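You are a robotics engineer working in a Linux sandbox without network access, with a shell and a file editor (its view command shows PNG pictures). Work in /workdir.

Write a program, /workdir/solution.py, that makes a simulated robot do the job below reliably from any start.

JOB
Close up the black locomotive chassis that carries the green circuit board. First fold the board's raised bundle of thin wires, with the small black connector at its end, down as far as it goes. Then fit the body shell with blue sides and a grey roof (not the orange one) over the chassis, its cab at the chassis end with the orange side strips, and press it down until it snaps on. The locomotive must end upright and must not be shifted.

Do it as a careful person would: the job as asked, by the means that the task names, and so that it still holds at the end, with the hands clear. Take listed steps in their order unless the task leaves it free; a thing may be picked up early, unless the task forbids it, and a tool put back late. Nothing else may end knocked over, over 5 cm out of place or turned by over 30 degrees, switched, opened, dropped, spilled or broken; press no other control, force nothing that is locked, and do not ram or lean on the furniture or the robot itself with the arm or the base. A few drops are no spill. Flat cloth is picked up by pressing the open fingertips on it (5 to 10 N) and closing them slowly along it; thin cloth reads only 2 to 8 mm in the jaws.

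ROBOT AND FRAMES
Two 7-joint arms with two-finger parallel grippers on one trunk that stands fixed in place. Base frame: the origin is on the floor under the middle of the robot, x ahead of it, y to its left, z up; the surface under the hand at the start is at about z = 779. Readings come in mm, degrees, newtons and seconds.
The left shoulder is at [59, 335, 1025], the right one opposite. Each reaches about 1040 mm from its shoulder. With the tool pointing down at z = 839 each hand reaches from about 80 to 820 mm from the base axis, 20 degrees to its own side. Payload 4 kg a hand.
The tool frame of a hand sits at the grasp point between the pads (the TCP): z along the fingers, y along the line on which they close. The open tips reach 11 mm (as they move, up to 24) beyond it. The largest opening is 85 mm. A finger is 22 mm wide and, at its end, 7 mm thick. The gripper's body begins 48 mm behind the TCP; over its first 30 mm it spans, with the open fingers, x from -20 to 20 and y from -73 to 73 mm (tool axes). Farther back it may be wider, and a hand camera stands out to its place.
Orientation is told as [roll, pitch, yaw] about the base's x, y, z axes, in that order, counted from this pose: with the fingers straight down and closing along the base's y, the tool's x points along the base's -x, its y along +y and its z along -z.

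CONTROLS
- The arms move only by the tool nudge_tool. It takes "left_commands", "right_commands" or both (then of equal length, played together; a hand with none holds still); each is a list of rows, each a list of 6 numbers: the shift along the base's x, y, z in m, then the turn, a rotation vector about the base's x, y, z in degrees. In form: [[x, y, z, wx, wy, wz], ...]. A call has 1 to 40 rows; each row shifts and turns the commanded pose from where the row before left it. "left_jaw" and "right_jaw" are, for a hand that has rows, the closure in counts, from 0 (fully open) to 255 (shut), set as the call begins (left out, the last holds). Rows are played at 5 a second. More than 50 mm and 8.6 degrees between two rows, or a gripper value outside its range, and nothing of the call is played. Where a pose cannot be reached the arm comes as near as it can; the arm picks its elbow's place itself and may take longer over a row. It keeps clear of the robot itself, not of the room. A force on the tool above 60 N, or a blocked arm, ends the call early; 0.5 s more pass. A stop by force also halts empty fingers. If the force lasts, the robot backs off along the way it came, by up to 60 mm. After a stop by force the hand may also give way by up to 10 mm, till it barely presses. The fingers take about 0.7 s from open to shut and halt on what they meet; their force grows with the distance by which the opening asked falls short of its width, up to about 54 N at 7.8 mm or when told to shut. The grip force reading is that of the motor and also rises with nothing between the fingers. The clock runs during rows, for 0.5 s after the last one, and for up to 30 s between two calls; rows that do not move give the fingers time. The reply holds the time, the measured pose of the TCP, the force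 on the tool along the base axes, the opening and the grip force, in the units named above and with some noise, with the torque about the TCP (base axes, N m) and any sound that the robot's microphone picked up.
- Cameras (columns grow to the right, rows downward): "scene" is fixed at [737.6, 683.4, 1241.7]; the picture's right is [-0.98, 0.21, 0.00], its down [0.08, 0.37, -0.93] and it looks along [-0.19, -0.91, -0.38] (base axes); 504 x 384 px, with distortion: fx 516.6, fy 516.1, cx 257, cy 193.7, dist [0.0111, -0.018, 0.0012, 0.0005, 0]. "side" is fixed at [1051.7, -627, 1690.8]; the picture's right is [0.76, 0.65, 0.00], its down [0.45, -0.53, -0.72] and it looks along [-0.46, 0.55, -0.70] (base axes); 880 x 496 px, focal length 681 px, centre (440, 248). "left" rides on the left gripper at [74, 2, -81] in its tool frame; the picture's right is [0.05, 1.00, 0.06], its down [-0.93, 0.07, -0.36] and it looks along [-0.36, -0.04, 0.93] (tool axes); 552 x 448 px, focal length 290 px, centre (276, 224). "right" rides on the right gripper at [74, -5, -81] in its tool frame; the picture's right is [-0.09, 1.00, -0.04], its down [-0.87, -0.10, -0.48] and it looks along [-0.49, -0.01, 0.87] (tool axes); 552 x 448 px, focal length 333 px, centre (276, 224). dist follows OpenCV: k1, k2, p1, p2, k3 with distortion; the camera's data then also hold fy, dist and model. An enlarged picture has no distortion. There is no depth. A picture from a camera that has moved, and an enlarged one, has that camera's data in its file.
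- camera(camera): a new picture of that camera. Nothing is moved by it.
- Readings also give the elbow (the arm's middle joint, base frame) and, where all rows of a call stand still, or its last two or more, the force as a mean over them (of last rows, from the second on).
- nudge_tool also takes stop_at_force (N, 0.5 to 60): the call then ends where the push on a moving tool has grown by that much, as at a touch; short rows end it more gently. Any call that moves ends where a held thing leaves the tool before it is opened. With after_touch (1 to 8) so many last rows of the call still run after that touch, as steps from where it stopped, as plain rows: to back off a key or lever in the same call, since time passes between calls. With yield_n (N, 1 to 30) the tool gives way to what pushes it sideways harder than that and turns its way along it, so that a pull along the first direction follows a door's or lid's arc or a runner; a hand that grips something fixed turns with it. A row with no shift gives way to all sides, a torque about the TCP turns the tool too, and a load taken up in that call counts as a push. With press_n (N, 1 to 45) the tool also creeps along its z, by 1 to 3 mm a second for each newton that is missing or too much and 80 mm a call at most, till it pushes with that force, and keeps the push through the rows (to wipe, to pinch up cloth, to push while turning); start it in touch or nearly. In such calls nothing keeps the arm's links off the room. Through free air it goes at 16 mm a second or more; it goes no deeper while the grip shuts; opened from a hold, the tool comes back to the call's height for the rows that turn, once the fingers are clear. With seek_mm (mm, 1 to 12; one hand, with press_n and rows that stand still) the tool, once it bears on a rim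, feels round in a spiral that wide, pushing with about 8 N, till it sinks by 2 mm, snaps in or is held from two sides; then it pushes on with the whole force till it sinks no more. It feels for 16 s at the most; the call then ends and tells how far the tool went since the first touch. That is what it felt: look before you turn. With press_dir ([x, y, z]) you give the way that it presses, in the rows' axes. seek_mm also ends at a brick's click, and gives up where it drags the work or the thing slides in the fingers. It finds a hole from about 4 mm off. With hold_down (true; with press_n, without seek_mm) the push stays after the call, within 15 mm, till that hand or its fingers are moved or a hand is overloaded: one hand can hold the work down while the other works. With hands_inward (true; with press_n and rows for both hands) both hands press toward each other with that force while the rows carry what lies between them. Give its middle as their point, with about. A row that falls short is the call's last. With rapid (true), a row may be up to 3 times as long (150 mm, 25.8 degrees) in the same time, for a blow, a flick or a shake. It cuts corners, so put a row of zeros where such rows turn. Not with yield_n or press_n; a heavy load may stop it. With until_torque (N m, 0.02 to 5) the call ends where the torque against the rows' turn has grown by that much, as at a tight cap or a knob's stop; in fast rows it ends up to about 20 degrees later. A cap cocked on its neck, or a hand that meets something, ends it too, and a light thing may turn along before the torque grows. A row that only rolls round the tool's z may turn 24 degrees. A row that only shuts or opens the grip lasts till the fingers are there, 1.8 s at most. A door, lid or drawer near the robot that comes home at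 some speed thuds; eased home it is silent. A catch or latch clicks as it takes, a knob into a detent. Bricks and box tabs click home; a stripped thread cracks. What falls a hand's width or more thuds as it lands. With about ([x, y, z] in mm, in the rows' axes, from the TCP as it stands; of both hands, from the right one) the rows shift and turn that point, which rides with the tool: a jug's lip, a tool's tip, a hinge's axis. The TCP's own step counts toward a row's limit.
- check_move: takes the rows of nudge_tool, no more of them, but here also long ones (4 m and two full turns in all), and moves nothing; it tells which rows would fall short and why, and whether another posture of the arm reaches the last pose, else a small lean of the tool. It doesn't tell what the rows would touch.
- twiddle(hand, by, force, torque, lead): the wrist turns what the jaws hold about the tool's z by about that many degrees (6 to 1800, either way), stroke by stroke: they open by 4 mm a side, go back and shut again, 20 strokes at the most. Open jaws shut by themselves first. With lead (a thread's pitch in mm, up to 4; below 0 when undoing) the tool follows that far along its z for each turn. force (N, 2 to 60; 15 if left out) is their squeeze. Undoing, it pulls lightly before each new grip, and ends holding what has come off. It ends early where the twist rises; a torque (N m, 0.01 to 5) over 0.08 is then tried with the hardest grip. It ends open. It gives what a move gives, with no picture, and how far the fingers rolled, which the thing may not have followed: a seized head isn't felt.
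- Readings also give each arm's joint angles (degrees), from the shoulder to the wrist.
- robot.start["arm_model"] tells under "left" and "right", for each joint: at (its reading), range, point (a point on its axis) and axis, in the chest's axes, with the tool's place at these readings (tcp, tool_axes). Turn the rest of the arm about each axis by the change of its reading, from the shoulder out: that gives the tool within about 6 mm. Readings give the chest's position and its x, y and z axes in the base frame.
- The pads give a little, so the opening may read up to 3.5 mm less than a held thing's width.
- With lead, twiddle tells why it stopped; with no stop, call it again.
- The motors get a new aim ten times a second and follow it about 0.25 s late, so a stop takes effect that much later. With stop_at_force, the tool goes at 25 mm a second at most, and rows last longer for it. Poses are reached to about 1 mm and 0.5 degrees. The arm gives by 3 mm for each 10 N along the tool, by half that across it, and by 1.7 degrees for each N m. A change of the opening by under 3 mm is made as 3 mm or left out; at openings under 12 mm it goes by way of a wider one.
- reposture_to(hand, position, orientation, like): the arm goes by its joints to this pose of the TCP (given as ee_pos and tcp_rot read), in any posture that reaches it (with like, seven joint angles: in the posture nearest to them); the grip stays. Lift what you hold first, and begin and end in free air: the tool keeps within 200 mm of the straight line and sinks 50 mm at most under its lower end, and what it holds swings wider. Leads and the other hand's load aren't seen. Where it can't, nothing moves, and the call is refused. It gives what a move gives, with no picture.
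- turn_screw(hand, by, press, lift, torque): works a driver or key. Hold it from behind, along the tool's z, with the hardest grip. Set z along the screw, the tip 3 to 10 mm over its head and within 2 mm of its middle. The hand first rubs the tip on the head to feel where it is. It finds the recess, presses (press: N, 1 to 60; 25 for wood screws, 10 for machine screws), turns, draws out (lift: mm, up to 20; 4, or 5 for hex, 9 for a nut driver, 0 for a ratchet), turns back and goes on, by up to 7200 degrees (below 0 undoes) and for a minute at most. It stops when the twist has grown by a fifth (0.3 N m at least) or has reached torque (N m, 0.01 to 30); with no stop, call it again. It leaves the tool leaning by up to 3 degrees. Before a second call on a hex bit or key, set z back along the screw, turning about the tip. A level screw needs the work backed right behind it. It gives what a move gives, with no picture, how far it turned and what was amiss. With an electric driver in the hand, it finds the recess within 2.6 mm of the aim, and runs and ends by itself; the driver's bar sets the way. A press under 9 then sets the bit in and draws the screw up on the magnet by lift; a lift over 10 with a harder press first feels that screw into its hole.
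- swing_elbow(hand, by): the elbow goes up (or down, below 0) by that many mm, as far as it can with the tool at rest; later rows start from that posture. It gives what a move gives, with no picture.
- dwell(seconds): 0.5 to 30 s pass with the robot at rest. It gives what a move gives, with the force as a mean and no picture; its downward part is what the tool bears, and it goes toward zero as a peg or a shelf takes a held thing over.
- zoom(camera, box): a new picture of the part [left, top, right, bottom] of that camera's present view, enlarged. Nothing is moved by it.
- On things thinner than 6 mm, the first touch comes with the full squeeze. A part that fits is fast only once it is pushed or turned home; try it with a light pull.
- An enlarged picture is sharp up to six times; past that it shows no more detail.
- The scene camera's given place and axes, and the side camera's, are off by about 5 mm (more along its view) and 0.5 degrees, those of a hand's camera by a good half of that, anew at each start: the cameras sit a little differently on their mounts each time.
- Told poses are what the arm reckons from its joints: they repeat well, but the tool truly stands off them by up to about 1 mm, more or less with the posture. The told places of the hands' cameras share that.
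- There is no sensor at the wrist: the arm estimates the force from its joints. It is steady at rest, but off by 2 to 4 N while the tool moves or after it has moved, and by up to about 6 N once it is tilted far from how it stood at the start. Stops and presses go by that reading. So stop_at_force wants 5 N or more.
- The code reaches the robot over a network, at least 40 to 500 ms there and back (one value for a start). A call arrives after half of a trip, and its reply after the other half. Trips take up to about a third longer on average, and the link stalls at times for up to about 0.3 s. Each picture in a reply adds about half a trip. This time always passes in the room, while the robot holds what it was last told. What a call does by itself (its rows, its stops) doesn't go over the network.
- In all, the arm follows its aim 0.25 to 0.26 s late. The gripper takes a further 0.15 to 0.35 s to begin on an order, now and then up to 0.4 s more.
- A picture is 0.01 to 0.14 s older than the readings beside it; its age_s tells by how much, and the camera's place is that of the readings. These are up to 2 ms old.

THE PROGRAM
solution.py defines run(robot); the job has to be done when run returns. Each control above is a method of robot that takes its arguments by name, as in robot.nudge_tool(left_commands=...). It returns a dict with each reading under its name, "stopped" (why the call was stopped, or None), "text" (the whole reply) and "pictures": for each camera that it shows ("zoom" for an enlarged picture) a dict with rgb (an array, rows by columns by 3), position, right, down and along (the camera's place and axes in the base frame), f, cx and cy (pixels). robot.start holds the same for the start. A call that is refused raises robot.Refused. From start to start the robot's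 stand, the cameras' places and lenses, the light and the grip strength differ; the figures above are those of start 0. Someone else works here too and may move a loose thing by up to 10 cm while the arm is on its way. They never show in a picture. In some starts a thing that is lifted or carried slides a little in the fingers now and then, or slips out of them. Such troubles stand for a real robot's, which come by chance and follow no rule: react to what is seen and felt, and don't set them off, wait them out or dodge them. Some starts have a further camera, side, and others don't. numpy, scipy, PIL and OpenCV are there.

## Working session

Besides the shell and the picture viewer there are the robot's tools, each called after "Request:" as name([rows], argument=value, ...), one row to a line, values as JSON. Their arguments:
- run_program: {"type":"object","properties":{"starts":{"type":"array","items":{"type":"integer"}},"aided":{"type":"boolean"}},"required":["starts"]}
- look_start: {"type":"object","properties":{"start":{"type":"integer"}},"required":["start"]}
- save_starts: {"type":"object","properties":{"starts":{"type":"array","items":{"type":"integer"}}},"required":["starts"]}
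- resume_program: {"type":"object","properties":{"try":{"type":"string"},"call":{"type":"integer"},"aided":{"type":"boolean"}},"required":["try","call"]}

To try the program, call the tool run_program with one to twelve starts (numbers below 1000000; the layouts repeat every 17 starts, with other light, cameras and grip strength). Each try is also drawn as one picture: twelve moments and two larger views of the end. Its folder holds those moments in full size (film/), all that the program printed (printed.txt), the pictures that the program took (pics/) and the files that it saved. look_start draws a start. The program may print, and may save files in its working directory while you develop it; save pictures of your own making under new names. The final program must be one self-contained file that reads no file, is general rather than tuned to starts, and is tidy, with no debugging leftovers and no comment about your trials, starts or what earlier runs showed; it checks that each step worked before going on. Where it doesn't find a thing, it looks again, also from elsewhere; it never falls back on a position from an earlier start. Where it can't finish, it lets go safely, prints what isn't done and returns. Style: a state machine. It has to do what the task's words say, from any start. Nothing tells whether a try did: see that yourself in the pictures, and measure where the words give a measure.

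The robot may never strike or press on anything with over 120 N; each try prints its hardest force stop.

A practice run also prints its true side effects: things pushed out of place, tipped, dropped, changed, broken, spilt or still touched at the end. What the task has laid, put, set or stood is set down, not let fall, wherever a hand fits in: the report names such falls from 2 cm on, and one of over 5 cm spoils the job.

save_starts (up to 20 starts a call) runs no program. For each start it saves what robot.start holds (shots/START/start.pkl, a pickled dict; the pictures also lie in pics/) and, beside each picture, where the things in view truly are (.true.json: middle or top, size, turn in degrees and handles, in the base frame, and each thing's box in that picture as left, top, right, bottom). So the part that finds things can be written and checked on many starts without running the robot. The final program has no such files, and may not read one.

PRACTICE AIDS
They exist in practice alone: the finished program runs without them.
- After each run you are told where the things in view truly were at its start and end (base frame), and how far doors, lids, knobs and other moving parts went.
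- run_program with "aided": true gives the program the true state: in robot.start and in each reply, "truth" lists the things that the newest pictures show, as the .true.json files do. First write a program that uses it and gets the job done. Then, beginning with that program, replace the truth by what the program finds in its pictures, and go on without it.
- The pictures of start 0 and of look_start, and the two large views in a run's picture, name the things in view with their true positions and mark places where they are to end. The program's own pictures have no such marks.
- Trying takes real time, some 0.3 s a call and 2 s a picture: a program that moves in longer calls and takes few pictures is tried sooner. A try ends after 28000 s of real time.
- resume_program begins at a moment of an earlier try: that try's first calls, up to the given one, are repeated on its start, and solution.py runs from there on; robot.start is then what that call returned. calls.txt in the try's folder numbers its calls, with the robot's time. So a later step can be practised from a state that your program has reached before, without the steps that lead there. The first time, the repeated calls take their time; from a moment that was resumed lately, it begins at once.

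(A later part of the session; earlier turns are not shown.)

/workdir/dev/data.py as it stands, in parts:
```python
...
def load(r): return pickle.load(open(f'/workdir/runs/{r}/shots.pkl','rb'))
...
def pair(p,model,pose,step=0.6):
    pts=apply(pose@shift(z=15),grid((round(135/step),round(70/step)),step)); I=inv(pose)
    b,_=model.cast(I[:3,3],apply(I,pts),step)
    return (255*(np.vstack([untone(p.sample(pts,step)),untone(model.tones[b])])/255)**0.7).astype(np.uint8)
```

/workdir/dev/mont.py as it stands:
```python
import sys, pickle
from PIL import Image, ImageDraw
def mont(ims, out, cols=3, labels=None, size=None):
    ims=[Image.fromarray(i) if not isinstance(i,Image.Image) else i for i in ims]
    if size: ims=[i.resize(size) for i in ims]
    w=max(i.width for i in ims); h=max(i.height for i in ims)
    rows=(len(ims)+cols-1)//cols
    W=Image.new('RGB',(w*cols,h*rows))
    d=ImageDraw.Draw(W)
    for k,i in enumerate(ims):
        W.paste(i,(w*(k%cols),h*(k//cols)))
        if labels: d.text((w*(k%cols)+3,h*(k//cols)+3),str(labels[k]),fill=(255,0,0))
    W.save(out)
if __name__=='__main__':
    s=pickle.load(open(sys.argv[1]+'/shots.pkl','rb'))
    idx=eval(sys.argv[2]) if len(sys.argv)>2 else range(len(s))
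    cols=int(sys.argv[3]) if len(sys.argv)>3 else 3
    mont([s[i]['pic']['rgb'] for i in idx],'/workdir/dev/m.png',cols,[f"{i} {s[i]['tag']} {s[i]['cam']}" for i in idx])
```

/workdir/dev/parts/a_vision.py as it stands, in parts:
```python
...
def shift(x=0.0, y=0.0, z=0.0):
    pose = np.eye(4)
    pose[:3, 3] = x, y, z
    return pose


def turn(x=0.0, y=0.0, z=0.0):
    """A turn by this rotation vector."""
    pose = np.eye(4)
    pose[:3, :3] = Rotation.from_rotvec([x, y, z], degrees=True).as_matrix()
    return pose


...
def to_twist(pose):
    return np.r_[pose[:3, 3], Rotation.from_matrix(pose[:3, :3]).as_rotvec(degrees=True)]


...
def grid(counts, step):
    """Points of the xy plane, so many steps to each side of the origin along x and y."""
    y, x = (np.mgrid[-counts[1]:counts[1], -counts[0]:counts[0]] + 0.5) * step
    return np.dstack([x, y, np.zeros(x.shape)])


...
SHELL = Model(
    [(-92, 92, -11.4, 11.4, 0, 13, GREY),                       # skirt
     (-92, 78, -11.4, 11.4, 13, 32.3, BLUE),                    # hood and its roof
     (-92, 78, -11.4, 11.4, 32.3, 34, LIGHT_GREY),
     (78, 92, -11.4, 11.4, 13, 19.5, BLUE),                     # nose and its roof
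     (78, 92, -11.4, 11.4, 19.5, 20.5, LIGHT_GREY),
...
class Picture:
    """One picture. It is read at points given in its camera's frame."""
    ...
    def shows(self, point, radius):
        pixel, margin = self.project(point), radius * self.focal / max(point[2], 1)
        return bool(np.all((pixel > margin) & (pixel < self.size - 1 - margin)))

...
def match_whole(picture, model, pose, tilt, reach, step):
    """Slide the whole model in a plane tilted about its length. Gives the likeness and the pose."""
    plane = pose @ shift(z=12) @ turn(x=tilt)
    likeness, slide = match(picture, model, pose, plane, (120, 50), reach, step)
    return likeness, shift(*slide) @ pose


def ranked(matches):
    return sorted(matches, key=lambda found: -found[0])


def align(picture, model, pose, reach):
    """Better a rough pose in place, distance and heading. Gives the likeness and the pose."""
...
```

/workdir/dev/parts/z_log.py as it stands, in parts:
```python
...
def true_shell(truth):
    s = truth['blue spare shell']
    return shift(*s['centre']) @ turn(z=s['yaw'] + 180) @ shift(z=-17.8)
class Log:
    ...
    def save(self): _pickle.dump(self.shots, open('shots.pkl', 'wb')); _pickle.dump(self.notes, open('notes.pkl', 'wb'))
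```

```bash
cd /workdir/dev && cat parts/c_job.py
```

```text
# ------------------------------------------------------------------- the job

BENCH_HEIGHT = 779                      # nominal, for the first search only
WORK_AREA = (700, 50)
SEARCH_OFFSETS = ((0, 0), (-130, 0), (130, 0), (0, 220), (0, -220), (-200, 220), (-200, -220), (0, 440))
RIGHT_HAND_REST = shift(330, -420, 1100)

# Close-ups (x, y, z, radius) in a thing's own frame.
CHASSIS_SPOTS = [(x, 10, 8, 42) for x in (-66, 0, 66)]
HARNESS_SPOTS = [(55, 5, 15, 42)]
SHELL_SPOTS = [(-54, 0, 28, 46)]
HELD_SHELL_SPOTS = [(-52, 0, 34, 44)]

# How far a guessed pose may be off.
ROUGHLY_KNOWN = (10, 10, 10, 0.7, 0.7, 5)
STANDING = (5, 5, 1.5, 0.1, 0.1, 3)
BETWEEN_PADS = (10, 2, 10, 0.1, 10, 1)

FROM_THE_SIDE = turn(z=-90) @ turn(y=-30)       # the hand against the chassis, to look and to fold
FINGERTIP = shift(-4, 0, -24)                   # the spot on the shut fingers that folds the harness
GRIP_POINT = shift(-6, 0, 33)                   # on the shell
LEANS = (25, 32, 39, 45, 50)                    # of the wrist toward the cab; more lean reaches farther
HOOD_WIDTH = 22.8
CARRY_HEIGHT, HOVER_HEIGHT = 42, 35             # of the shell's rim above its seat
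PRESS_LIMIT = 50
# Sideways shifts and turns to try in order while the shell's rim lands on something.
FIT_OFFSETS = ((0, 0), (0, 0), (0.5, 0), (-0.5, 0), (0, 0), (0, 0.35), (0, -0.35), (1, 0), (-1, 0))


class State(Enum):
    CLEAR_THE_WAY = auto()
    FIND_CHASSIS = auto()
    SURVEY_CHASSIS = auto()
    CHECK_HARNESS = auto()
    FOLD_HARNESS = auto()
    FIND_SHELL = auto()
    PICK_SHELL = auto()
    SIGHT_SEAT = auto()
    LOWER_SHELL = auto()
    PRESS_SHELL = auto()
    CHECK_FIT = auto()
    REGRIP_SHELL = auto()
    WITHDRAW = auto()
    DONE = auto()


class Job:
    """Each state is the method of its name, which gives the next state."""

    VISITS = {State.LOWER_SHELL: 20, State.SIGHT_SEAT: 14, State.FIND_SHELL: 10, State.PICK_SHELL: 10}
    USUAL_VISITS = 6

    def __init__(self, robot):
        self.robot = robot
        self.hand = Hand(robot, "left")
        self.eye = Eye(robot, self.hand)
        self.visits = dict.fromkeys(State, 0)
        self.sightings = []
        self.chassis = None             # poses in the base frame, as last seen
        self.shell = None
        self.grasp = None               # the hand on the shell, as planned
        self.held = None                # the shell in the hand, as last seen
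        self.fold_depth = None
        self.fold_resisted = False
        self.folded = False
        self.fitted = False

    def run(self):
        state = State.CLEAR_THE_WAY
        while state is not State.DONE:
            self.visits[state] += 1
            if self.visits[state] > self.VISITS.get(state, self.USUAL_VISITS):
                state = State.WITHDRAW
            try:
                state = getattr(self, state.name.lower())()
            except self.robot.Refused as refusal:
                print("The robot refused a call:", refusal)
                state = State.DONE if state is State.WITHDRAW else State.WITHDRAW
        if not self.folded:
            print("Not done: the wire bundle is not folded down.")
        if not self.fitted:
            print("Not done: the blue shell is not snapped onto the chassis.")

    # ---- looking

    def scan(self, model, middle, height):
        """Look over the bench, from middle outward, and yield where the model may stand."""
        for offset in SEARCH_OFFSETS:
            view = self.eye.viewpoint(shift(*np.add(middle, offset), height) @ turn(y=-15), 420)
            if self.hand.reaches(view) and self.hand.move(view, jaw=SHUT, rest=2):
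                for rough in self.eye.candidates(model, height):
                    yield self.eye.align(model, rough)

    def look(self, model, guess, spots, doubt):
        return self.eye.measure(self.eye.close_ups(guess, spots), model, guess, doubt)

    def side_view(self, swing=0):
        return self.eye.viewpoint(self.chassis @ shift(z=10) @ turn(y=swing) @ FROM_THE_SIDE, 205)

    def top_view(self):
        """Beside the chassis, with the hand turned as it will be for the fit."""
        lean = to_twist(self.grasp)[4]
        distance = 175 / np.cos(np.radians(lean) - Eye.GAZE)
        return self.eye.viewpoint(self.chassis @ shift(z=10) @ turn(y=lean), distance, aside=85)

    def update_chassis(self, pictures, landmarks):
        seen = self.eye.measure(pictures, CHASSIS, self.chassis, STANDING)
        if seen.landmarks >= landmarks:
            self.chassis = levelled(self.eye.pose_of(seen))
        return seen.landmarks >= landmarks

    def update_shell(self, guess):
        seen = self.look(SHELL, guess, SHELL_SPOTS, STANDING)
        if seen.landmarks >= 5:
            self.shell = levelled(self.eye.pose_of(seen))
        return seen.landmarks >= 5

    def holding(self):
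        return abs(self.hand.opening - HOOD_WIDTH) < 3.5

    def update_held(self):
        """See how the shell sits in the fingers, where it may have slid or swung."""
        if not self.holding():
            return False
        guess = self.hand.pose @ self.held
        pictures = self.eye.close_ups(guess, HELD_SHELL_SPOTS)
        for swing in (0, -8, 8, -16, 16):
            for slide in (0, -6, 6, -12, 12):
                trial = guess @ GRIP_POINT @ turn(y=swing) @ shift(slide) @ inv(GRIP_POINT)
                seen = self.eye.measure(pictures, SHELL, trial, BETWEEN_PADS)
                if seen.landmarks >= 5:
                    self.held = inv(self.hand.pose) @ self.eye.pose_of(seen)
                    return True
                if len(pictures) == 1:
                    pictures.append(self.eye.zoom(apply(guess, HELD_SHELL_SPOTS[0][:3]), 75))
        return False

    # ---- handling

    def seat(self, height=0.0, aside=0.0, spin=0.0):
        """The hand's pose that has the held shell this far off its seat."""
        return self.chassis @ shift(0, aside, height) @ turn(z=spin) @ inv(self.held)

    def rise_clear(self):
        return self.hand.rise_to(self.chassis[2, 3] + CARRY_HEIGHT + GRIP_POINT[2, 3])

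    def take_hold(self):
        """Come down round the shell and grip it, provided it stays where it was seen."""
        self.hand.move(shift(z=70) @ self.shell @ self.grasp, jaw=OPEN, rest=2)
        if not self.update_shell(self.shell):
            return False
        expected = self.shell
        self.hand.move(shift(z=35) @ expected @ self.grasp, CARRY)
        if not (self.hand.move(expected @ self.grasp, SLOW, rest=1, stop_at_force=TOUCH + 2)
                and self.update_shell(expected) and norm(to_twist(inv(expected) @ self.shell)) < 4):
            return False
        self.hand.set_jaw(GRIP)
        self.held = inv(self.grasp)
        return self.holding()

    def let_go(self):
        if self.held is not None:
            self.hand.set_jaw(AJAR)
            self.held = None
        self.rise_clear()

    def put_back(self):
        """Stand the shell, if it is still held, where it was picked up."""
        if self.holding():
            place = self.shell @ inv(self.held)
            self.rise_clear()
            if self.hand.move(shift(z=self.hand.aim[2, 3] - place[2, 3]) @ place, CARRY):
                self.hand.move(place, SLOW, stop_at_force=TOUCH)
        self.let_go()
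        return State.FIND_SHELL

    # ---- states

    def clear_the_way(self):
        Hand(self.robot, "right").move(RIGHT_HAND_REST)
        return State.FIND_CHASSIS

    def find_chassis(self):
        for guess in self.scan(CHASSIS, WORK_AREA, BENCH_HEIGHT + DECK_HEIGHT):
            seen = self.look(CHASSIS, guess, CHASSIS_SPOTS, ROUGHLY_KNOWN)
            if seen.landmarks >= 10:
                self.sightings = [seen]
                self.chassis = levelled(self.eye.pose_of(seen))
                return State.SURVEY_CHASSIS
        return State.WITHDRAW

    def survey_chassis(self):
        """See the chassis from three directions, which also tells how the camera sits."""
        with_margin = shift(x=12, z=CARRY_HEIGHT) @ self.chassis @ GRIP_POINT
        lean = next((lean for lean in LEANS if self.hand.reaches(with_margin @ turn(y=lean))), LEANS[-1])
        self.grasp = GRIP_POINT @ turn(y=lean)
        for view in (self.side_view(), self.side_view(swing=35), self.top_view()):
            self.hand.move(view, rest=2)
            pictures = self.eye.close_ups(self.chassis, CHASSIS_SPOTS)
            seen = self.eye.measure(pictures, CHASSIS, self.chassis, ROUGHLY_KNOWN)
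            if seen.landmarks < 9:
                seen = self.eye.measure(pictures, CHASSIS, self.eye.align(CHASSIS, self.chassis), ROUGHLY_KNOWN)
            self.sightings.append(seen)
            correction, chassis, disagreement = calibrate(self.sightings)
            if seen.landmarks < 9 or disagreement > 6:
                self.rise_clear()
                return State.FIND_CHASSIS
            self.eye.correction, self.chassis = correction, chassis
        return State.CHECK_HARNESS

    def check_harness(self):
        self.hand.move(self.eye.viewpoint(self.chassis @ shift(50, 0, 15) @ FROM_THE_SIDE, 170), jaw=SHUT, rest=2)
        pictures = self.eye.close_ups(self.chassis, HARNESS_SPOTS)
        if not self.update_chassis(pictures, 6):
            return State.FIND_CHASSIS
        hinge = inv(self.eye.place_of(pictures[0])) @ self.chassis @ HINGE
        to_go = FOLDED_SLOPE - harness_slope(pictures[0], hinge)
        self.folded = to_go <= (6 if self.fold_resisted else 1.5)
        if self.folded:
            return State.FIND_SHELL
        # The first push stops well short; after it the harness turns 3 degrees for each mm.
        self.fold_depth = 25 if self.fold_depth is None else self.fold_depth - np.clip(to_go / 3, 0.7, 4)
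        return State.FOLD_HARNESS

    def fold_harness(self):
        """Push the connector down with the shut fingertips, following its arc."""
        def fingertip_at(height):
            along = 59.5 - 0.3 * max(0, 31 - height)
            return self.chassis @ shift(along, HINGE[1, 3], height) @ FROM_THE_SIDE @ inv(FINGERTIP)

        self.hand.move(fingertip_at(54), CARRY)
        self.fold_resisted = not (self.hand.move(fingertip_at(31), SLOW, stop_at_force=TOUCH + 2) and
                                  self.hand.move(fingertip_at(self.fold_depth), CREEP, stop_at_force=TOUCH))
        self.hand.move(shift(z=30) @ self.hand.aim, CARRY)
        return State.CHECK_HARNESS

    def find_shell(self):
        self.rise_clear()
        bench = self.chassis[2, 3] - DECK_HEIGHT
        middle = self.chassis[:2, 3] - (180, 0) if self.shell is None else self.shell[:2, 3]
        for guess in self.scan(SHELL, middle, bench):
            if self.update_shell(self.eye.onto_level(guess, bench)):
                return State.PICK_SHELL
        return State.WITHDRAW

    def pick_shell(self):
        if self.take_hold() and self.rise_clear():
            return State.SIGHT_SEAT
        return self.put_back()

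    def sight_seat(self):
        self.rise_clear()
        self.hand.move(self.top_view(), CARRY, rest=2)
        if not self.update_held():
            return self.put_back()
        if not self.update_chassis(self.eye.close_ups(self.chassis, CHASSIS_SPOTS), 8):
            self.put_back()
            return State.FIND_CHASSIS
        self.hand.move(self.seat(CARRY_HEIGHT, aside=50), CARRY)
        return State.LOWER_SHELL

    def lower_shell(self):
        attempt = self.visits[State.LOWER_SHELL]
        offset = FIT_OFFSETS[(attempt - 1) % len(FIT_OFFSETS)]
        self.hand.move(self.seat(CARRY_HEIGHT, *offset), CARRY, rest=1)
        if not self.update_held():
            return self.put_back()
        self.hand.settle(self.seat(HOVER_HEIGHT, *offset))
        self.hand.sounds = ""
        self.free_force = self.hand.force
        self.hand.move(self.seat(-3, *offset), CREEP, stop_at_force=TOUCH)
        if not self.update_held():
            return self.put_back()
        ends = apply(inv(self.chassis) @ self.hand.pose @ self.held, [(-92, 0, 0), (92, 0, 0)])
        if "snap" in self.hand.sounds or ends[:, 2].max() < 3.5:
            return State.PRESS_SHELL
        self.hand.rise_to(self.seat(HOVER_HEIGHT)[2, 3], SLOW)
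        return State.LOWER_SHELL if attempt % 2 else State.SIGHT_SEAT

    def press_shell(self):
        """Build up the push until the snap. The arm gives sideways as well under it,
        which is steered against so that the locomotive stays in place."""
        start = self.hand.pose
        for _ in range(25):
            if "snap" in self.hand.sounds or (self.hand.force - self.free_force)[2] > PRESS_LIMIT:
                break
            drift = self.hand.pose[:3, 3] - start[:3, 3]
            if drift[2] < -6 or not self.hand.move(shift(*-drift[:2], -2.2) @ self.hand.aim, rest=1):
                break
        eased = start.copy()
        eased[2, 3] = self.hand.pose[2, 3]
        self.hand.move(eased, SLOW)
        self.let_go()
        return State.CHECK_FIT

    def check_fit(self):
        self.hand.move(self.side_view(), rest=2)
        pictures = self.eye.close_ups(self.chassis, CHASSIS_SPOTS + SHELL_SPOTS)
        chassis = self.eye.measure(pictures, CHASSIS, self.chassis, STANDING)
        shell = self.eye.measure(pictures, SHELL, self.eye.pose_of(chassis), (2, 0.2, 3, 0.1, 0.1, 0.1))
        if shell.landmarks < 5:
            return State.FIND_SHELL
        gap = (inv(chassis.pose) @ shell.pose)[2, 3]
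        self.fitted = gap < (1.5 if "snap" in self.hand.sounds else 0.4)
        return State.WITHDRAW if self.fitted else State.REGRIP_SHELL

    def regrip_shell(self):
        self.shell = self.chassis
        if self.take_hold():
            return State.PRESS_SHELL
        self.let_go()
        return State.CHECK_FIT

    def withdraw(self):
        if self.held is not None:
            self.put_back()
        if self.chassis is not None:
            self.rise_clear()
            self.hand.move(shift(-150, 0, 100) @ self.hand.aim)
        return State.DONE


def run(robot):
    Job(robot).run()
```

```bash
cd /workdir/dev && cat parts/z_log.py parts/z_debug.py data.py; ls /workdir/runs
```

```text
# ---- development logger
import pickle as _pickle
_MODEL = {('locomotive chassis','centre'):(0,0,0),('front truck','centre'):(69.6,0,-12.73),('front truck','pivot'):(66.83,0,-9.73),
 ('sound decoder','centre'):(2.81,0,19.93),('motor flywheel','centre'):(5.1,0,4.57),('motor flywheel','pivot'):(1.05,0,4.57),('wire harness','pivot'):(41.58,-2.0,27.56),
 ('rear coupler','pivot'):(-98.65,0,-12.17),('rear coupler','centre'):(-106.7,0,-12.17),('rear truck','pivot'):(-61.5,0,-9.7),('rear truck','centre'):(-64.05,0,-13.1)}
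def true_chassis(truth):
    a = np.array([v for (k, f), v in _MODEL.items() if k in truth], float); w = np.array([truth[k][f] for (k, f) in _MODEL if k in truth], float)
    yaw0 = truth['locomotive chassis']['yaw'] + 180
    da, dw = a - a.mean(0), w - w.mean(0)
    yaw = np.degrees(np.arctan2((da[:, 0] * dw[:, 1] - da[:, 1] * dw[:, 0]).sum(), (da[:, :2] * dw[:, :2]).sum()))
    w1 = (da[:, :2] ** 2).sum() / 57.3 ** 2
    yaw = (yaw * w1 + yaw0) / (w1 + 1)
    return shift(*(w.mean(0) - apply(turn(z=yaw), a.mean(0)))) @ turn(z=yaw) @ shift(1.5, 0, -2.4)
def true_shell(truth):
    s = truth['blue spare shell']
    return shift(*s['centre']) @ turn(z=s['yaw'] + 180) @ shift(z=-17.8)
class Log:
    def __init__(self, robot):
        self._r = robot; self.start = robot.start; self.Refused = robot.Refused
        self.truth = {}; self.shots = []; self.tag = ''; self.last = {}; self.notes = []; self._note(robot.start)
    def _note(self, rep):
        for t in rep.get('truth', []) if isinstance(rep.get('truth', []), list) else rep['truth'].get('things', []): self.truth[t['name']] = t
        if 'left_ee_pos' in rep: self.last = {k: v for k, v in rep.items() if k not in ('pictures', 'truth', 'text')}
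    def __getattr__(self, name):
        def call(**kw):
            rep = getattr(self._r, name)(**kw); self._note(rep)
            for l in rep['text'].splitlines():
                if name in ('nudge_tool', 'dwell', 'reposture_to') and not l.startswith(('left_', 'right_', 'time', 'chest', 'left joints', 'right joints')): print('   !!', l[:150])
            for k, p in rep.get('pictures', {}).items():
                self.shots.append(dict(tag=self.tag, cam=k, pic=p, truth=dict(self.truth), read=dict(self.last), box=kw.get('box')))
            return rep
        return call
    def save(self): _pickle.dump(self.shots, open('shots.pkl', 'wb')); _pickle.dump(self.notes, open('notes.pkl', 'wb'))

def _wrap(obj, name, after):
    f = getattr(obj, name) if not isinstance(obj, dict) else obj[name]
    def g(*a, **k):
        out = f(*a, **k); after(out, *a, **k); return out
    if isinstance(obj, dict): obj[name] = g
    else: setattr(obj, name, g)
def run(robot):
    np.set_printoptions(precision=2, suppress=True, linewidth=200, floatmode='fixed', sign=' ')
    r = Log(robot); job = Job(r); G = globals(); lines = []
    import builtins
    def say(*a): lines.append(' '.join(str(x) for x in a))
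    G['print'] = say
    names = {id(v): k for k, v in G.items() if isinstance(v, Model)}
    def tr():
        t = r.truth
        if 'wire harness' not in t or 'blue spare shell' not in t: return ''
        s = t['blue spare shell']
        return f"| harness {t['wire harness']['now']} {t.get('harness socket',{}).get('now')} shell {s['centre']} {s['yaw']} {s['tilt']} ch {t['locomotive chassis']['centre']}"
    seq = []
    for st in State:
        if st is State.DONE: continue
        def mk(st, f):
            def g():
                r.tag = st.name; seq.append(st.name); say('==', st.name, 't', r.last['time'], 'shot', len(r.shots), tr()); return f()
            return g
        setattr(job, st.name.lower(), mk(st, getattr(job, st.name.lower())))
    def m_after(out, pictures, model, guess, doubt):
        say('  measure', names.get(id(model)), out.landmarks, to_twist(inv(guess) @ out.pose))
        r.notes.append(dict(kind='measure', tag=r.tag, model=names.get(id(model)), guess=guess, doubt=doubt, pose=out.pose, n=out.landmarks, shots=[p.index for p in pictures], corr=job.eye.correction, chassis=job.chassis))
    _wrap(Picture, '__init__', lambda o, self, d: setattr(self, 'index', len(r.shots) - 1))
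    _wrap(G, 'measure', m_after)
    _wrap(G, 'search', lambda o, p, *a: say('  search', ' '.join('%.2f@%s' % (c[0], (p.camera @ c[1])[:3, 3].round().astype(int).tolist()) for c in o)))
    _wrap(G, 'calibrate', lambda o, s: say('  calib', to_twist(o[0]), to_twist(o[1]), '%.1f' % o[2]))
    _wrap(G, 'harness_slope', lambda o, *a: say('  harness angle', -63 - o))
    def rel(): return to_twist(inv(job.chassis) @ job.hand.pose @ job.held)
    _wrap(job, 'update_held', lambda o: say('  held', o, job.hand.opening, to_twist(job.grasp @ job.held), 'vs seat', rel()))
    _wrap(job.hand, 'settle', lambda o, t: say('  settled', rel()))
    def mv(o, *a, **k):
        if r.tag in ('PRESS_SHELL',) and job.held is not None or 'stop_at_force' in k and job.held is not None: say('   mv', o, rel(), job.chassis[:3, :3].T @ job.hand.force)
        elif r.tag == 'FOLD_HARNESS' and 'stop_at_force' in k: say('   mv', o, (inv(job.chassis) @ job.hand.pose @ FINGERTIP)[:3, 3], job.chassis[:3, :3].T @ job.hand.force)
    _wrap(job.hand, 'move', mv)
    if 'HOOK' in G: HOOK(job, r, say)
    try: job.run()
    finally:
        say('end', tr()); r.save(); open('log.txt', 'w').write('\n'.join(lines) + '\n')
        builtins.print('folded', job.folded, 'fitted', job.fitted, 'sounds', job.hand.sounds, 'lean', None if job.grasp is None else round(to_twist(job.grasp)[4]), {k.name: v for k, v in job.visits.items() if v > 1})
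import sys,pickle,time,glob; sys.path[:0]=['/workdir/dev','/workdir/dev/parts']
exec(open('/workdir/dev/parts/a_vision.py').read()); exec(open('/workdir/dev/parts/z_log.py').read())
from mont import mont
np.set_printoptions(precision=2, suppress=True, linewidth=200, floatmode='fixed', sign=' ')
def load(r): return pickle.load(open(f'/workdir/runs/{r}/shots.pkl','rb'))
def stations(s):
    out=[]
    for x in s:
        if out and out[-1][-1]['tag']==x['tag'] and norm(np.subtract(out[-1][-1]['pic']['position'],x['pic']['position']))<1 and x['read']['time']-out[-1][-1]['read']['time']<3.5: out[-1].append(x)
        else: out.append([x])
    return out
def render(p,model,pose):
    v,u=np.mgrid[:p.size[1],:p.size[0]]; pts=np.dstack([(u-p.centre[0])/p.focal,(v-p.centre[1])/p.focal,np.ones(u.shape)])
    I=inv(pose); b,_=model.cast(I[:3,3],apply(I,pts)); return b
def overlay(rgb,b):
    e=(b!=np.roll(b,1,0))|(b!=np.roll(b,1,1)); o=(255*(rgb/255)**0.7).astype(np.uint8); o[e]=(o[e]*0.4+np.array([255,0,255])*0.6); return o
def untone(t):
    M=np.array([[1/3,1/3,1/3],[2,-2,0],[-.75,-.75,1.5]]); return np.clip(np.exp(t@inv(M).T)-20,0,255).astype(np.uint8)
def pair(p,model,pose,step=0.6):
    pts=apply(pose@shift(z=15),grid((round(135/step),round(70/step)),step)); I=inv(pose)
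    b,_=model.cast(I[:3,3],apply(I,pts),step)
    return (255*(np.vstack([untone(p.sample(pts,step)),untone(model.tones[b])])/255)**0.7).astype(np.uint8)
002_start1
003_start1
004_start1
005_start1
006_start1
007_start3
009_start1
010_start2
010_start6
010_start7
011_start7
012_start4
012_start6
```

```bash
cd /workdir && sed 's/  */ /g' runs/012_start6/log.txt | cut -c1-190; cat runs/012_start6/calls.txt | cut -c1-120 | sed -n 60,100p
```

```text
== CLEAR_THE_WAY t 0.0 shot 0 | harness -40.0 None shell [626.0, -77.0, 798.0] -56.0 0 ch [821.0, 17.0, 820.0]
== FIND_CHASSIS t 4.2 shot 0 | harness -40.0 None shell [626.0, -77.0, 798.0] -56.0 0 ch [821.0, 17.0, 820.0]
 search 0.63@[820, 21, 818] 0.63@[819, 21, 819] 0.63@[820, 21, 819] 0.44@[619, -69, 810] 0.44@[621, -71, 805] 0.37@[706, 338, 801]
 measure CHASSIS 17 [-2.97 -6.22 -7.19 -0.26 -0.24 -0.05]
== SURVEY_CHASSIS t 6.5 shot 5 | harness -40.0 -25.0 shell [626.0, -77.0, 798.0] -56.0 0 ch [821.0, 17.0, 820.0]
 measure CHASSIS 17 [ 0.81 0.88 1.52 -0.12 -0.07 -0.13]
 calib [-1.76 -4.11 -3.31 -0.03 -0.19 0.00] [ 818.52 16.88 813.82 0.00 0.00 108.51] 1.4
 measure CHASSIS 17 [-2.45 0.62 0.40 -0.15 0.00 0.02]
 calib [-2.10 -1.94 -7.34 0.10 -0.38 0.12] [ 816.20 14.94 817.56 0.00 0.00 108.30] 2.4
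 measure CHASSIS 0 [-0.00 0.00 0.00 -0.00 0.00 0.00]
 measure CHASSIS 17 [-2.84 -2.01 -4.60 -0.54 0.11 -0.60]
 calib [-2.25 -0.05 -3.00 -0.05 -0.13 -0.07] [ 821.03 16.79 817.06 0.00 0.00 108.63] 3.0
== CHECK_HARNESS t 27.2 shot 15 | harness -40.0 -25.0 shell [626.0, -77.0, 798.0] -56.0 0 ch [821.0, 17.0, 820.0]
 measure CHASSIS 9 [-0.13 0.22 -0.09 -0.01 0.01 -0.02]
 harness angle -41.5
== FOLD_HARNESS t 32.7 shot 16 | harness -40.0 -25.0 shell [626.0, -77.0, 798.0] -56.0 0 ch [821.0, 17.0, 820.0]
 mv True [58.73 -2.18 30.25] [ 1.48 -0.92 0.90]
 mv True [56.61 -2.52 24.55] [ 1.32 -1.08 0.60]
== CHECK_HARNESS t 39.1 shot 16 | harness -94.4 -28.1 shell [626.0, -77.0, 798.0] -56.0 0 ch [821.0, 17.0, 820.0]
 measure CHASSIS 9 [ 0.29 -0.18 -0.06 -0.01 0.00 -0.04]
 harness angle -93.5
== FOLD_HARNESS t 40.3 shot 17 | harness -94.4 -28.1 shell [626.0, -77.0, 798.0] -56.0 0 ch [821.0, 17.0, 820.0]
 mv True [58.98 -2.25 30.21] [ 1.52 -0.83 -1.30]
 mv True [56.13 -1.92 23.11] [ 1.42 -1.43 -0.90]
== CHECK_HARNESS t 46.9 shot 17 | harness -98.8 -26.1 shell [626.0, -77.0, 798.0] -56.0 0 ch [821.0, 17.0, 820.0]
 measure CHASSIS 9 [-0.01 -0.06 -0.07 -0.01 0.01 -0.06]
 harness angle -97.5
== FOLD_HARNESS t 48.1 shot 18 | harness -98.8 -26.1 shell [626.0, -77.0, 798.0] -56.0 0 ch [821.0, 17.0, 820.0]
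 mv True [58.61 -2.63 29.88] [ 1.30 0.09 -1.50]
 mv True [56.12 -2.44 22.88] [ 1.42 1.10 1.20]
== CHECK_HARNESS t 54.7 shot 18 | harness -99.0 -25.6 shell [626.0, -77.0, 798.0] -56.0 0 ch [821.0, 17.0, 820.0]
 measure CHASSIS 9 [-0.16 -0.15 0.47 -0.01 -0.01 -0.02]
 harness angle -97.5
== FOLD_HARNESS t 55.9 shot 19 | harness -99.0 -25.6 shell [626.0, -77.0, 798.0] -56.0 0 ch [821.0, 17.0, 820.0]
 mv True [59.25 -2.93 29.51] [ 0.54 -0.60 -0.40]
 mv True [56.09 -2.52 22.51] [ 1.61 -0.86 1.80]
== CHECK_HARNESS t 62.8 shot 19 | harness -99.1 -25.1 shell [626.0, -77.0, 798.0] -56.0 0 ch [822.0, 17.0, 820.0]
 measure CHASSIS 9 [-0.19 0.19 -0.31 -0.01 0.02 -0.05]
 harness angle -98.0
== FIND_SHELL t 64.0 shot 20 | harness -99.1 -25.1 shell [626.0, -77.0, 798.0] -56.0 0 ch [822.0, 17.0, 820.0]
 search 0.59@[493, -2, 800] 0.49@[613, -65, 797] 0.39@[629, 3, 790] 0.39@[692, -170, 793] 0.37@[759, -103, 788] 0.36@[519, 39, 776]
 measure SHELL 1 [ 2.01 -0.62 -0.07 0.00 0.00 0.28]
 measure SHELL 2 [-4.21 1.84 4.60 -0.00 -0.03 2.19]
 search 0.77@[630, -75, 774] 0.77@[630, -75, 774] 0.49@[333, -16, 755] 0.45@[324, 5, 754] 0.38@[496, 4, 782] 0.37@[602, 76, 794]
 measure SHELL 8 [-1.16 -0.82 -0.64 -0.00 -0.01 0.56]
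== PICK_SHELL t 81.0 shot 28 | harness -99.1 -25.1 shell [626.0, -77.0, 798.0] -56.0 0 ch [822.0, 17.0, 820.0]
 measure SHELL 5 [ 0.76 0.70 0.46 -0.00 -0.01 0.06]
 measure SHELL 5 [ 0.13 0.14 -0.02 0.00 -0.03 -0.02]
 !! stopped in row 4 (left hand): the held thing left the tool; the commanded pose is now the measured one
== FIND_SHELL t 106.0 shot 30 | harness -99.1 -25.1 shell [626.0, -75.0, 798.0] -56.0 0 ch [822.0, 17.0, 820.0]
 search 0.69@[628, -72, 776] 0.54@[619, -75, 792] 0.41@[580, -121, 787] 0.41@[528, -49, 755] 0.33@[623, 30, 768] 0.28@[496, -54, 768]
 measure SHELL 8 [-1.05 -0.76 -0.82 -0.03 -0.01 -0.07]
== PICK_SHELL t 110.5 shot 33 | harness -99.1 -25.1 shell [626.0, -75.0, 798.0] -56.0 0 ch [822.0, 17.0, 820.0]
 measure SHELL 5 [ 1.01 0.65 0.55 -0.00 -0.01 0.00]
 measure SHELL 5 [ 0.05 -0.28 0.16 0.00 -0.03 -0.05]
 !! stopped in row 4 (left hand): the held thing left the tool; the commanded pose is now the measured one
== FIND_SHELL t 134.7 shot 35 | harness -99.1 -25.1 shell [632.0, -84.0, 798.0] -55.0 0 ch [822.0, 17.0, 820.0]
 search 0.69@[635, -81, 775] 0.54@[622, -83, 796] 0.43@[584, -125, 790] 0.38@[518, -68, 786] 0.33@[362, -133, 752] 0.31@[688, -70, 792]
 measure SHELL 8 [-1.20 -0.88 -1.05 -0.04 -0.00 0.20]
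== PICK_SHELL t 139.2 shot 38 | harness -99.1 -25.1 shell [632.0, -84.0, 798.0] -55.0 0 ch [822.0, 17.0, 820.0]
 measure SHELL 5 [ 0.98 0.86 0.55 0.00 -0.01 -0.01]
 measure SHELL 5 [ 0.01 0.05 0.40 0.00 -0.02 -0.05]
== SIGHT_SEAT t 161.5 shot 40 | harness -99.1 -25.1 shell [632.0, -84.0, 878.0] -56.0 0 ch [822.0, 17.0, 820.0]
 measure SHELL 5 [ 0.16 -0.56 2.68 0.00 -0.97 -0.16]
 held True 22.7 [ 0.16 -0.56 2.68 0.00 -0.97 -0.16] vs seat [80.71 91.69 34.10 0.23 -1.07 -0.30]
 measure CHASSIS 16 [ 0.52 -0.27 0.37 -0.05 -0.00 0.03]
== LOWER_SHELL t 166.9 shot 44 | harness -99.1 -25.1 shell [773.0, 2.0, 872.0] -71.0 3 ch [822.0, 17.0, 820.0]
 measure SHELL 5 [-1.32 0.08 -2.79 0.00 2.68 0.26]
 held True 22.7 [-1.11 -0.47 -0.13 0.00 1.71 0.09] vs seat [-0.82 0.51 38.73 -0.15 2.61 0.14]
 settled [ 0.14 0.28 35.96 0.08 0.01 -0.05]
 !! heard: snap
 !! stopped in row 16 (left hand): the force on the tool changed by as much as was asked; the commanded pose now lies on the row's line, as far along as t
 mv False [ 0.24 0.48 2.11 0.00 -0.39 -0.09] [-0.88 2.09 -0.40]
 measure SHELL 5 [ 0.03 -0.03 -1.14 0.00 -0.16 -0.11]
 held True 22.7 [-1.12 -0.50 -1.27 0.01 1.55 -0.02] vs seat [ 0.28 0.45 0.97 0.00 -0.55 -0.20]
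== PRESS_SHELL t 180.4 shot 46 | harness -99.0 -25.1 shell [821.0, 18.0, 835.0] -72.0 0 ch [821.0, 17.0, 820.0]
 mv True [ 0.19 0.41 1.16 0.08 -0.45 -0.16] [-0.25 2.40 -1.60]
 mv True [ 0.35 0.15 1.75 -0.39 -0.34 -0.19] [-0.28 1.99 0.10]
== CHECK_FIT t 185.0 shot 46 | harness -99.0 -25.1 shell [820.0, 18.0, 835.0] -72.0 0 ch [821.0, 17.0, 820.0]
 !! left hand out of reach, approached as far as the arm can: row 2 (row 2: joint 4 at its end (1 is at the shoulder); short by 2.0 mm and 4.0 degrees)
 measure CHASSIS 6 [ 0.31 0.68 -9.66 -0.01 -0.02 -0.19]
 measure SHELL 4 [-0.04 0.05 8.62 -0.01 0.01 -0.01]
== FIND_SHELL t 186.2 shot 50 | harness -99.0 -25.1 shell [820.0, 18.0, 835.0] -72.0 0 ch [821.0, 17.0, 820.0]
 search 0.51@[864, 107, 765] 0.48@[885, 58, 764] 0.48@[885, 58, 765] 0.40@[750, -124, 793] 0.28@[441, 50, 770] 0.24@[508, -50, 779]
 measure SHELL 2 [ -0.10 -9.06 0.64 0.01 0.04 -10.33]
 measure SHELL 1 [ 2.51 0.66 -0.13 -0.00 -0.00 -0.35]
 search 0.49@[330, -85, 776] 0.48@[321, -52, 781] 0.36@[592, -24, 793] 0.35@[322, 152, 797] 0.35@[590, -94, 792] 0.31@[374, -343, 766]
 measure SHELL 1 [-3.97 -1.69 0.16 0.00 0.00 0.69]
 measure SHELL 1 [-0.61 2.92 0.44 0.00 0.01 -0.17]
 search 0.57@[879, 24, 762] 0.57@[878, 24, 762] 0.50@[852, 90, 760] 0.43@[766, -125, 795] 0.37@[779, -78, 759] 0.23@[611, -125, 755]
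 measure SHELL 3 [ 2.55 3.04 2.89 -0.01 0.02 -0.65]
 measure SHELL 2 [-2.28 -5.24 2.26 0.02 0.05 -0.79]
 measure SHELL 1 [ 0.90 -1.22 -0.09 0.00 -0.00 0.70]
 search 0.58@[898, -10, 765] 0.57@[898, -10, 765] 0.46@[769, 563, 765] 0.37@[606, 332, 794] 0.29@[684, 199, 758] 0.26@[499, 103, 787]
 measure SHELL 2 [-0.50 4.48 -0.62 0.00 -0.00 3.83]
 measure SHELL 1 [-2.64 -0.56 -0.33 0.00 -0.00 0.12]
 search 0.46@[292, 82, 796] 0.38@[267, 259, 799] 0.38@[518, 192, 794] 0.34@[518, 127, 792] 0.32@[590, 353, 780] 0.30@[306, -138, 759]
 measure SHELL 1 [ 1.63 2.72 -0.06 -0.00 0.00 -0.88]
 search 0.50@[258, -387, 775] 0.37@[519, -245, 794] 0.35@[347, -488, 758] 0.35@[522, -314, 789] 0.31@[276, -150, 785] 0.29@[437, -580, 780]
 measure SHELL 1 [ 0.36 -0.30 -0.02 0.00 0.00 0.10]
 search 0.50@[693, 621, 762] 0.50@[693, 620, 763] 0.49@[670, 608, 790] 0.49@[670, 608, 791] 0.38@[497, 425, 794] 0.32@[647, 290, 775]
 measure SHELL 1 [-2.43 0.44 0.24 0.00 0.00 -0.12]
 measure SHELL 2 [ 4.98 0.99 -1.06 0.01 -0.00 3.02]
== WITHDRAW t 273.2 shot 83 | harness -99.0 -25.0 shell [820.0, 18.0, 835.0] -72.0 0 ch [821.0, 17.0, 820.0]
Not done: the blue shell is not snapped onto the chassis.
end | harness -99.0 -25.0 shell [820.0, 18.0, 835.0] -72.0 0 ch [821.0, 17.0, 820.0]
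60 81.1 s camera
61 89.8 s zoom
62 90.4 s zoom
63 95.0 s nudge_tool
64 95.1 s zoom
65 96.3 s nudge_tool
66 98.5 s nudge_tool
67 98.6 s zoom
68 101.3 s nudge_tool
69 102.6 s nudge_tool
70 105.2 s nudge_tool
71 106.0 s nudge_tool
72 106.1 s check_move
73 110.5 s nudge_tool
74 110.6 s camera
75 119.1 s zoom
76 119.8 s zoom
77 124.3 s nudge_tool
78 124.4 s zoom
79 125.6 s nudge_tool
80 127.8 s nudge_tool
81 127.9 s zoom
82 130.7 s nudge_tool
83 132.5 s nudge_tool
84 134.7 s nudge_tool
85 134.8 s check_move
86 139.2 s nudge_tool
87 139.3 s camera
88 148.4 s zoom
89 149.0 s zoom
90 153.7 s nudge_tool
91 153.8 s zoom
92 154.9 s nudge_tool
93 157.2 s nudge_tool
94 157.2 s zoom
95 160.0 s nudge_tool
96 161.5 s nudge_tool
97 164.3 s nudge_tool
98 164.4 s zoom
99 164.7 s zoom
100 164.8 s zoom
```

```bash
cd /workdir && ls runs/012_start4 runs/012_start4/film; nproc; free -g; df -h /workdir | tail -1; du -sh runs
```

```text
runs/012_start4:
calls.txt
film
film.png
log.txt
notes.pkl
pics
printed.txt
shots.pkl
solution.py

runs/012_start4/film:
00_0s.png
01_16s.png
02_30s.png
03_36s.png
04_47s.png
05_64s.png
06_77s.png
07_87s.png
08_99s.png
09_104s.png
10_118s.png
11_130s.png
2
               total        used        free      shared  buff/cache   available
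Mem:               3           0           3           0           0           3
Swap:              0           0           0
/dev/vda        252G  2.1G   80G   3% /
439M	runs
```

```bash
cd /workdir/dev && cat mont.py && cat > t9.py <<'E'
exec(open('data.py').read())
s=load('012_start6'); s4=load('012_start4')
ims=[x['pic']['rgb'] for x in s if x['cam']=='left' and x['tag']=='FIND_SHELL'][:3]+[x['pic']['rgb'] for x in s4 if x['cam']=='left' and x['tag']=='FIND_SHELL'][:1]
from PIL import Image
Image.fromarray(np.vstack([np.hstack(ims[:2]),np.hstack(ims[2:4])])).save('/workdir/dev/v.png')
E
python3 t9.py
```

```text
import sys, pickle
from PIL import Image, ImageDraw
def mont(ims, out, cols=3, labels=None, size=None):
    ims=[Image.fromarray(i) if not isinstance(i,Image.Image) else i for i in ims]
    if size: ims=[i.resize(size) for i in ims]
    w=max(i.width for i in ims); h=max(i.height for i in ims)
    rows=(len(ims)+cols-1)//cols
    W=Image.new('RGB',(w*cols,h*rows))
    d=ImageDraw.Draw(W)
    for k,i in enumerate(ims):
        W.paste(i,(w*(k%cols),h*(k//cols)))
        if labels: d.text((w*(k%cols)+3,h*(k//cols)+3),str(labels[k]),fill=(255,0,0))
    W.save(out)
if __name__=='__main__':
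    s=pickle.load(open(sys.argv[1]+'/shots.pkl','rb'))
    idx=eval(sys.argv[2]) if len(sys.argv)>2 else range(len(s))
    cols=int(sys.argv[3]) if len(sys.argv)>3 else 3
    mont([s[i]['pic']['rgb'] for i in idx],'/workdir/dev/m.png',cols,[f"{i} {s[i]['tag']} {s[i]['cam']}" for i in idx])
```

View /workdir/dev/v.png

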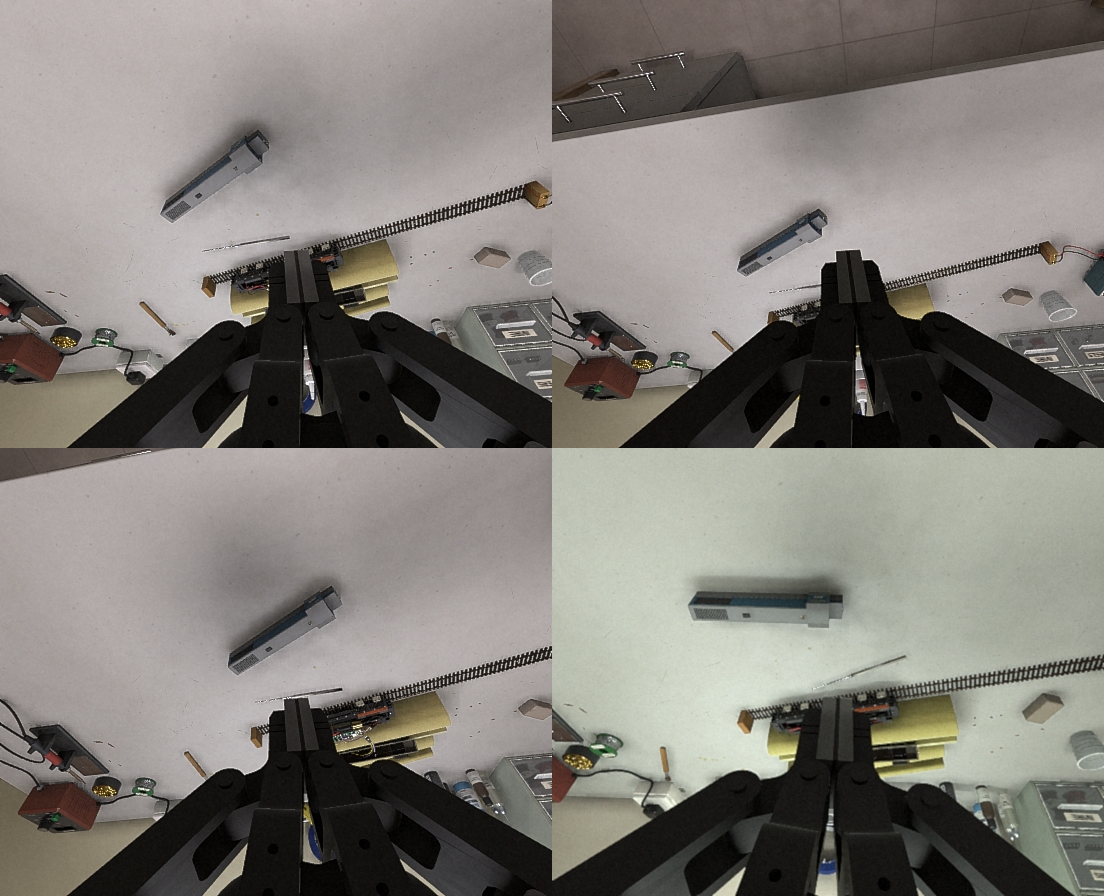

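```bash
cd /workdir/dev && cat > t9.py <<'E'
exec(open('data.py').read())
s=load('012_start6'); s4=load('012_start4')
xs=[x for x in s if x['cam']=='left' and x['tag']=='FIND_SHELL'][:4]+[x for x in s4 if x['cam']=='left' and x['tag']=='FIND_SHELL'][:1]
ims=[]
for x in xs:
    p=Picture(x['pic']); T=true_shell(x['truth']); level=inv(p.camera)@shift(*p.camera[:2,3],T[2,3])
    print('truth',to_twist(T))
    found=[]
    for spot in grid((6, 6), 130).reshape(-1, 3):
        place = level @ shift(*spot)
        if p.shows(place[:3, 3], 0) and norm(place[:3, 3]) < 650:
            found += ranked(match_whole(p, SHELL, place @ turn(z=spin), 0, 85, 3.5) for spin in range(0, 360, 9))[:4]
    for l,pose in ranked(found)[:8]:
        l2,p2=align(p,SHELL,pose,12)
        print('  %.2f'%l,to_twist(p.camera@pose)[[0,1,2,5]],'-> %.2f'%l2,to_twist(p.camera@p2)[[0,1,2,5]])
    ims.append(pair(p,SHELL,inv(p.camera)@T))
mont(ims,'v.png',3)
E
python3 t9.py
```

```text
truth [626.00 -77.00 780.20   0.00   0.00 124.00]
  0.67 [ 518.39   39.00  780.20  135.00] -> 0.36 [ 520.04   38.33  775.26  144.20]
  0.59 [ 524.13   42.92  780.20  126.00] -> 0.32 [ 529.54   46.92  770.80  134.40]
  0.58 [ 510.45   29.63  780.20  153.00] -> 0.54 [ 499.22   18.39  793.68  161.40]
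  0.57 [ 510.07   33.78  780.20  144.00] -> 0.41 [ 511.74   31.53  782.97  150.80]
  0.55 [613.74 -60.40 780.20 -54.00] -> 0.50 [613.34 -68.23 800.27 -53.20]
  0.54 [ 588.42 -118.82  780.20  162.00] -> 0.39 [ 583.22 -104.55  792.63  158.00]
  0.52 [ 703.02 -176.31  780.20  -45.00] -> 0.39 [ 691.86 -169.51  793.56  -50.20]
  0.51 [ 506.57    1.00  780.20  171.00] -> 0.58 [ 491.30    4.01  802.40  172.20]
truth [626.00 -77.00 780.20   0.00   0.00 124.00]
  0.70 [623.55 -75.16 780.20 126.00] -> 0.77 [631.62 -75.51 772.31 123.20]
  0.65 [624.09 -70.71 780.20 126.00] -> 0.77 [632.79 -75.87 770.98 124.00]
  0.61 [623.51 -71.60 780.20 117.00] -> 0.77 [631.20 -75.41 772.92 123.80]
  0.61 [ 316.91   -3.73  780.20 -135.00] -> 0.42 [ 321.30    7.07  756.46 -143.40]
  0.60 [323.73 -12.67 780.20 135.00] -> 0.49 [332.52 -15.57 757.50 137.00]
  0.60 [621.57 -72.78 780.20 -54.00] -> 0.58 [611.33 -71.00 794.37 -53.20]
  0.55 [333.72 -44.96 780.20 126.00] -> 0.50 [332.24 -40.32 794.83 125.20]
  0.53 [308.47 -26.91 780.20 153.00] -> 0.46 [303.62 -32.13 797.69 156.60]
truth [626.00 -75.00 780.20   0.00   0.00 124.00]
  0.69 [ 520.36  -65.55  780.20 -135.00] -> 0.42 [ 509.61  -56.88  788.01 -142.60]
  0.66 [624.80 -73.80 780.20 126.00] -> 0.69 [629.28 -72.29 773.95 124.00]
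  0.61 [ 513.75  -56.12  780.20 -144.00] -> 0.52 [ 496.48  -49.41  800.21 -150.00]
  0.61 [ 526.48  -73.88  780.20 -126.00] -> 0.35 [ 530.15  -59.13  762.96 -134.40]
  0.60 [ 507.79  -45.03  780.20 -153.00] -> 0.53 [ 508.46  -40.20  774.20 -153.80]
  0.58 [624.94 -73.61 780.20 -54.00] -> 0.54 [617.39 -74.89 793.73 -52.40]
  0.54 [623.73 -72.45 780.20 117.00] -> 0.69 [629.24 -72.29 774.08 123.80]
  0.53 [ 583.64 -114.82  780.20  162.00] -> 0.41 [ 589.18 -123.93  774.49  166.00]
truth [632.00 -84.00 780.20   0.00   0.00 125.00]
  0.67 [ 524.00  -73.61  780.20 -135.00] -> 0.37 [ 526.21  -65.20  771.93 -140.20]
  0.67 [631.05 -82.50 780.20 126.00] -> 0.69 [636.10 -81.32 773.16 124.40]
  0.61 [ 519.89  -66.30  780.20 -144.00] -> 0.50 [ 501.86  -57.23  799.37 -152.40]
  0.60 [ 513.75  -54.81  780.20 -153.00] -> 0.50 [ 510.60  -50.65  780.61 -154.20]
  0.57 [630.32 -81.42 780.20 -54.00] -> 0.54 [622.22 -82.99 796.41 -52.00]
  0.55 [ 343.05 -132.13  780.20  135.00] -> 0.33 [ 362.28 -132.64  753.08  125.80]
  0.54 [ 590.25 -123.36  780.20  162.00] -> 0.45 [ 584.84 -130.66  790.36  168.00]
  0.54 [ 511.11  -44.21  780.20 -162.00] -> 0.52 [ 515.68  -43.40  767.87 -158.00]
truth [ 463.00   10.00  781.20    0.00    0.00   92.00]
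  0.67 [ 461.90    9.38  781.20   90.00] -> 0.72 [ 461.95   10.13  780.12   92.00]
  0.59 [459.71  10.75 781.20 -81.00] -> 0.59 [451.90  13.27 794.69 -83.40]
  0.56 [ 402.94    7.42  781.20  135.00] -> 0.40 [387.77  -5.70 799.00 135.40]
  0.55 [ 377.63   92.65  781.20  153.00] -> 0.45 [ 358.57   87.07  801.08  157.00]
  0.54 [ 419.75    3.94  781.20  117.00] -> 0.27 [ 398.21    7.85  797.59  126.20]
  0.54 [ 408.65    0.74  781.20  126.00] -> 0.36 [400.99 -12.04 780.84 132.00]
  0.52 [388.16 -38.25 781.20 153.00] -> 0.44 [384.53 -25.09 793.80 149.80]
  0.52 [ 374.94   98.61  781.20  171.00] -> 0.55 [ 356.16  100.91  802.70  173.00]
```

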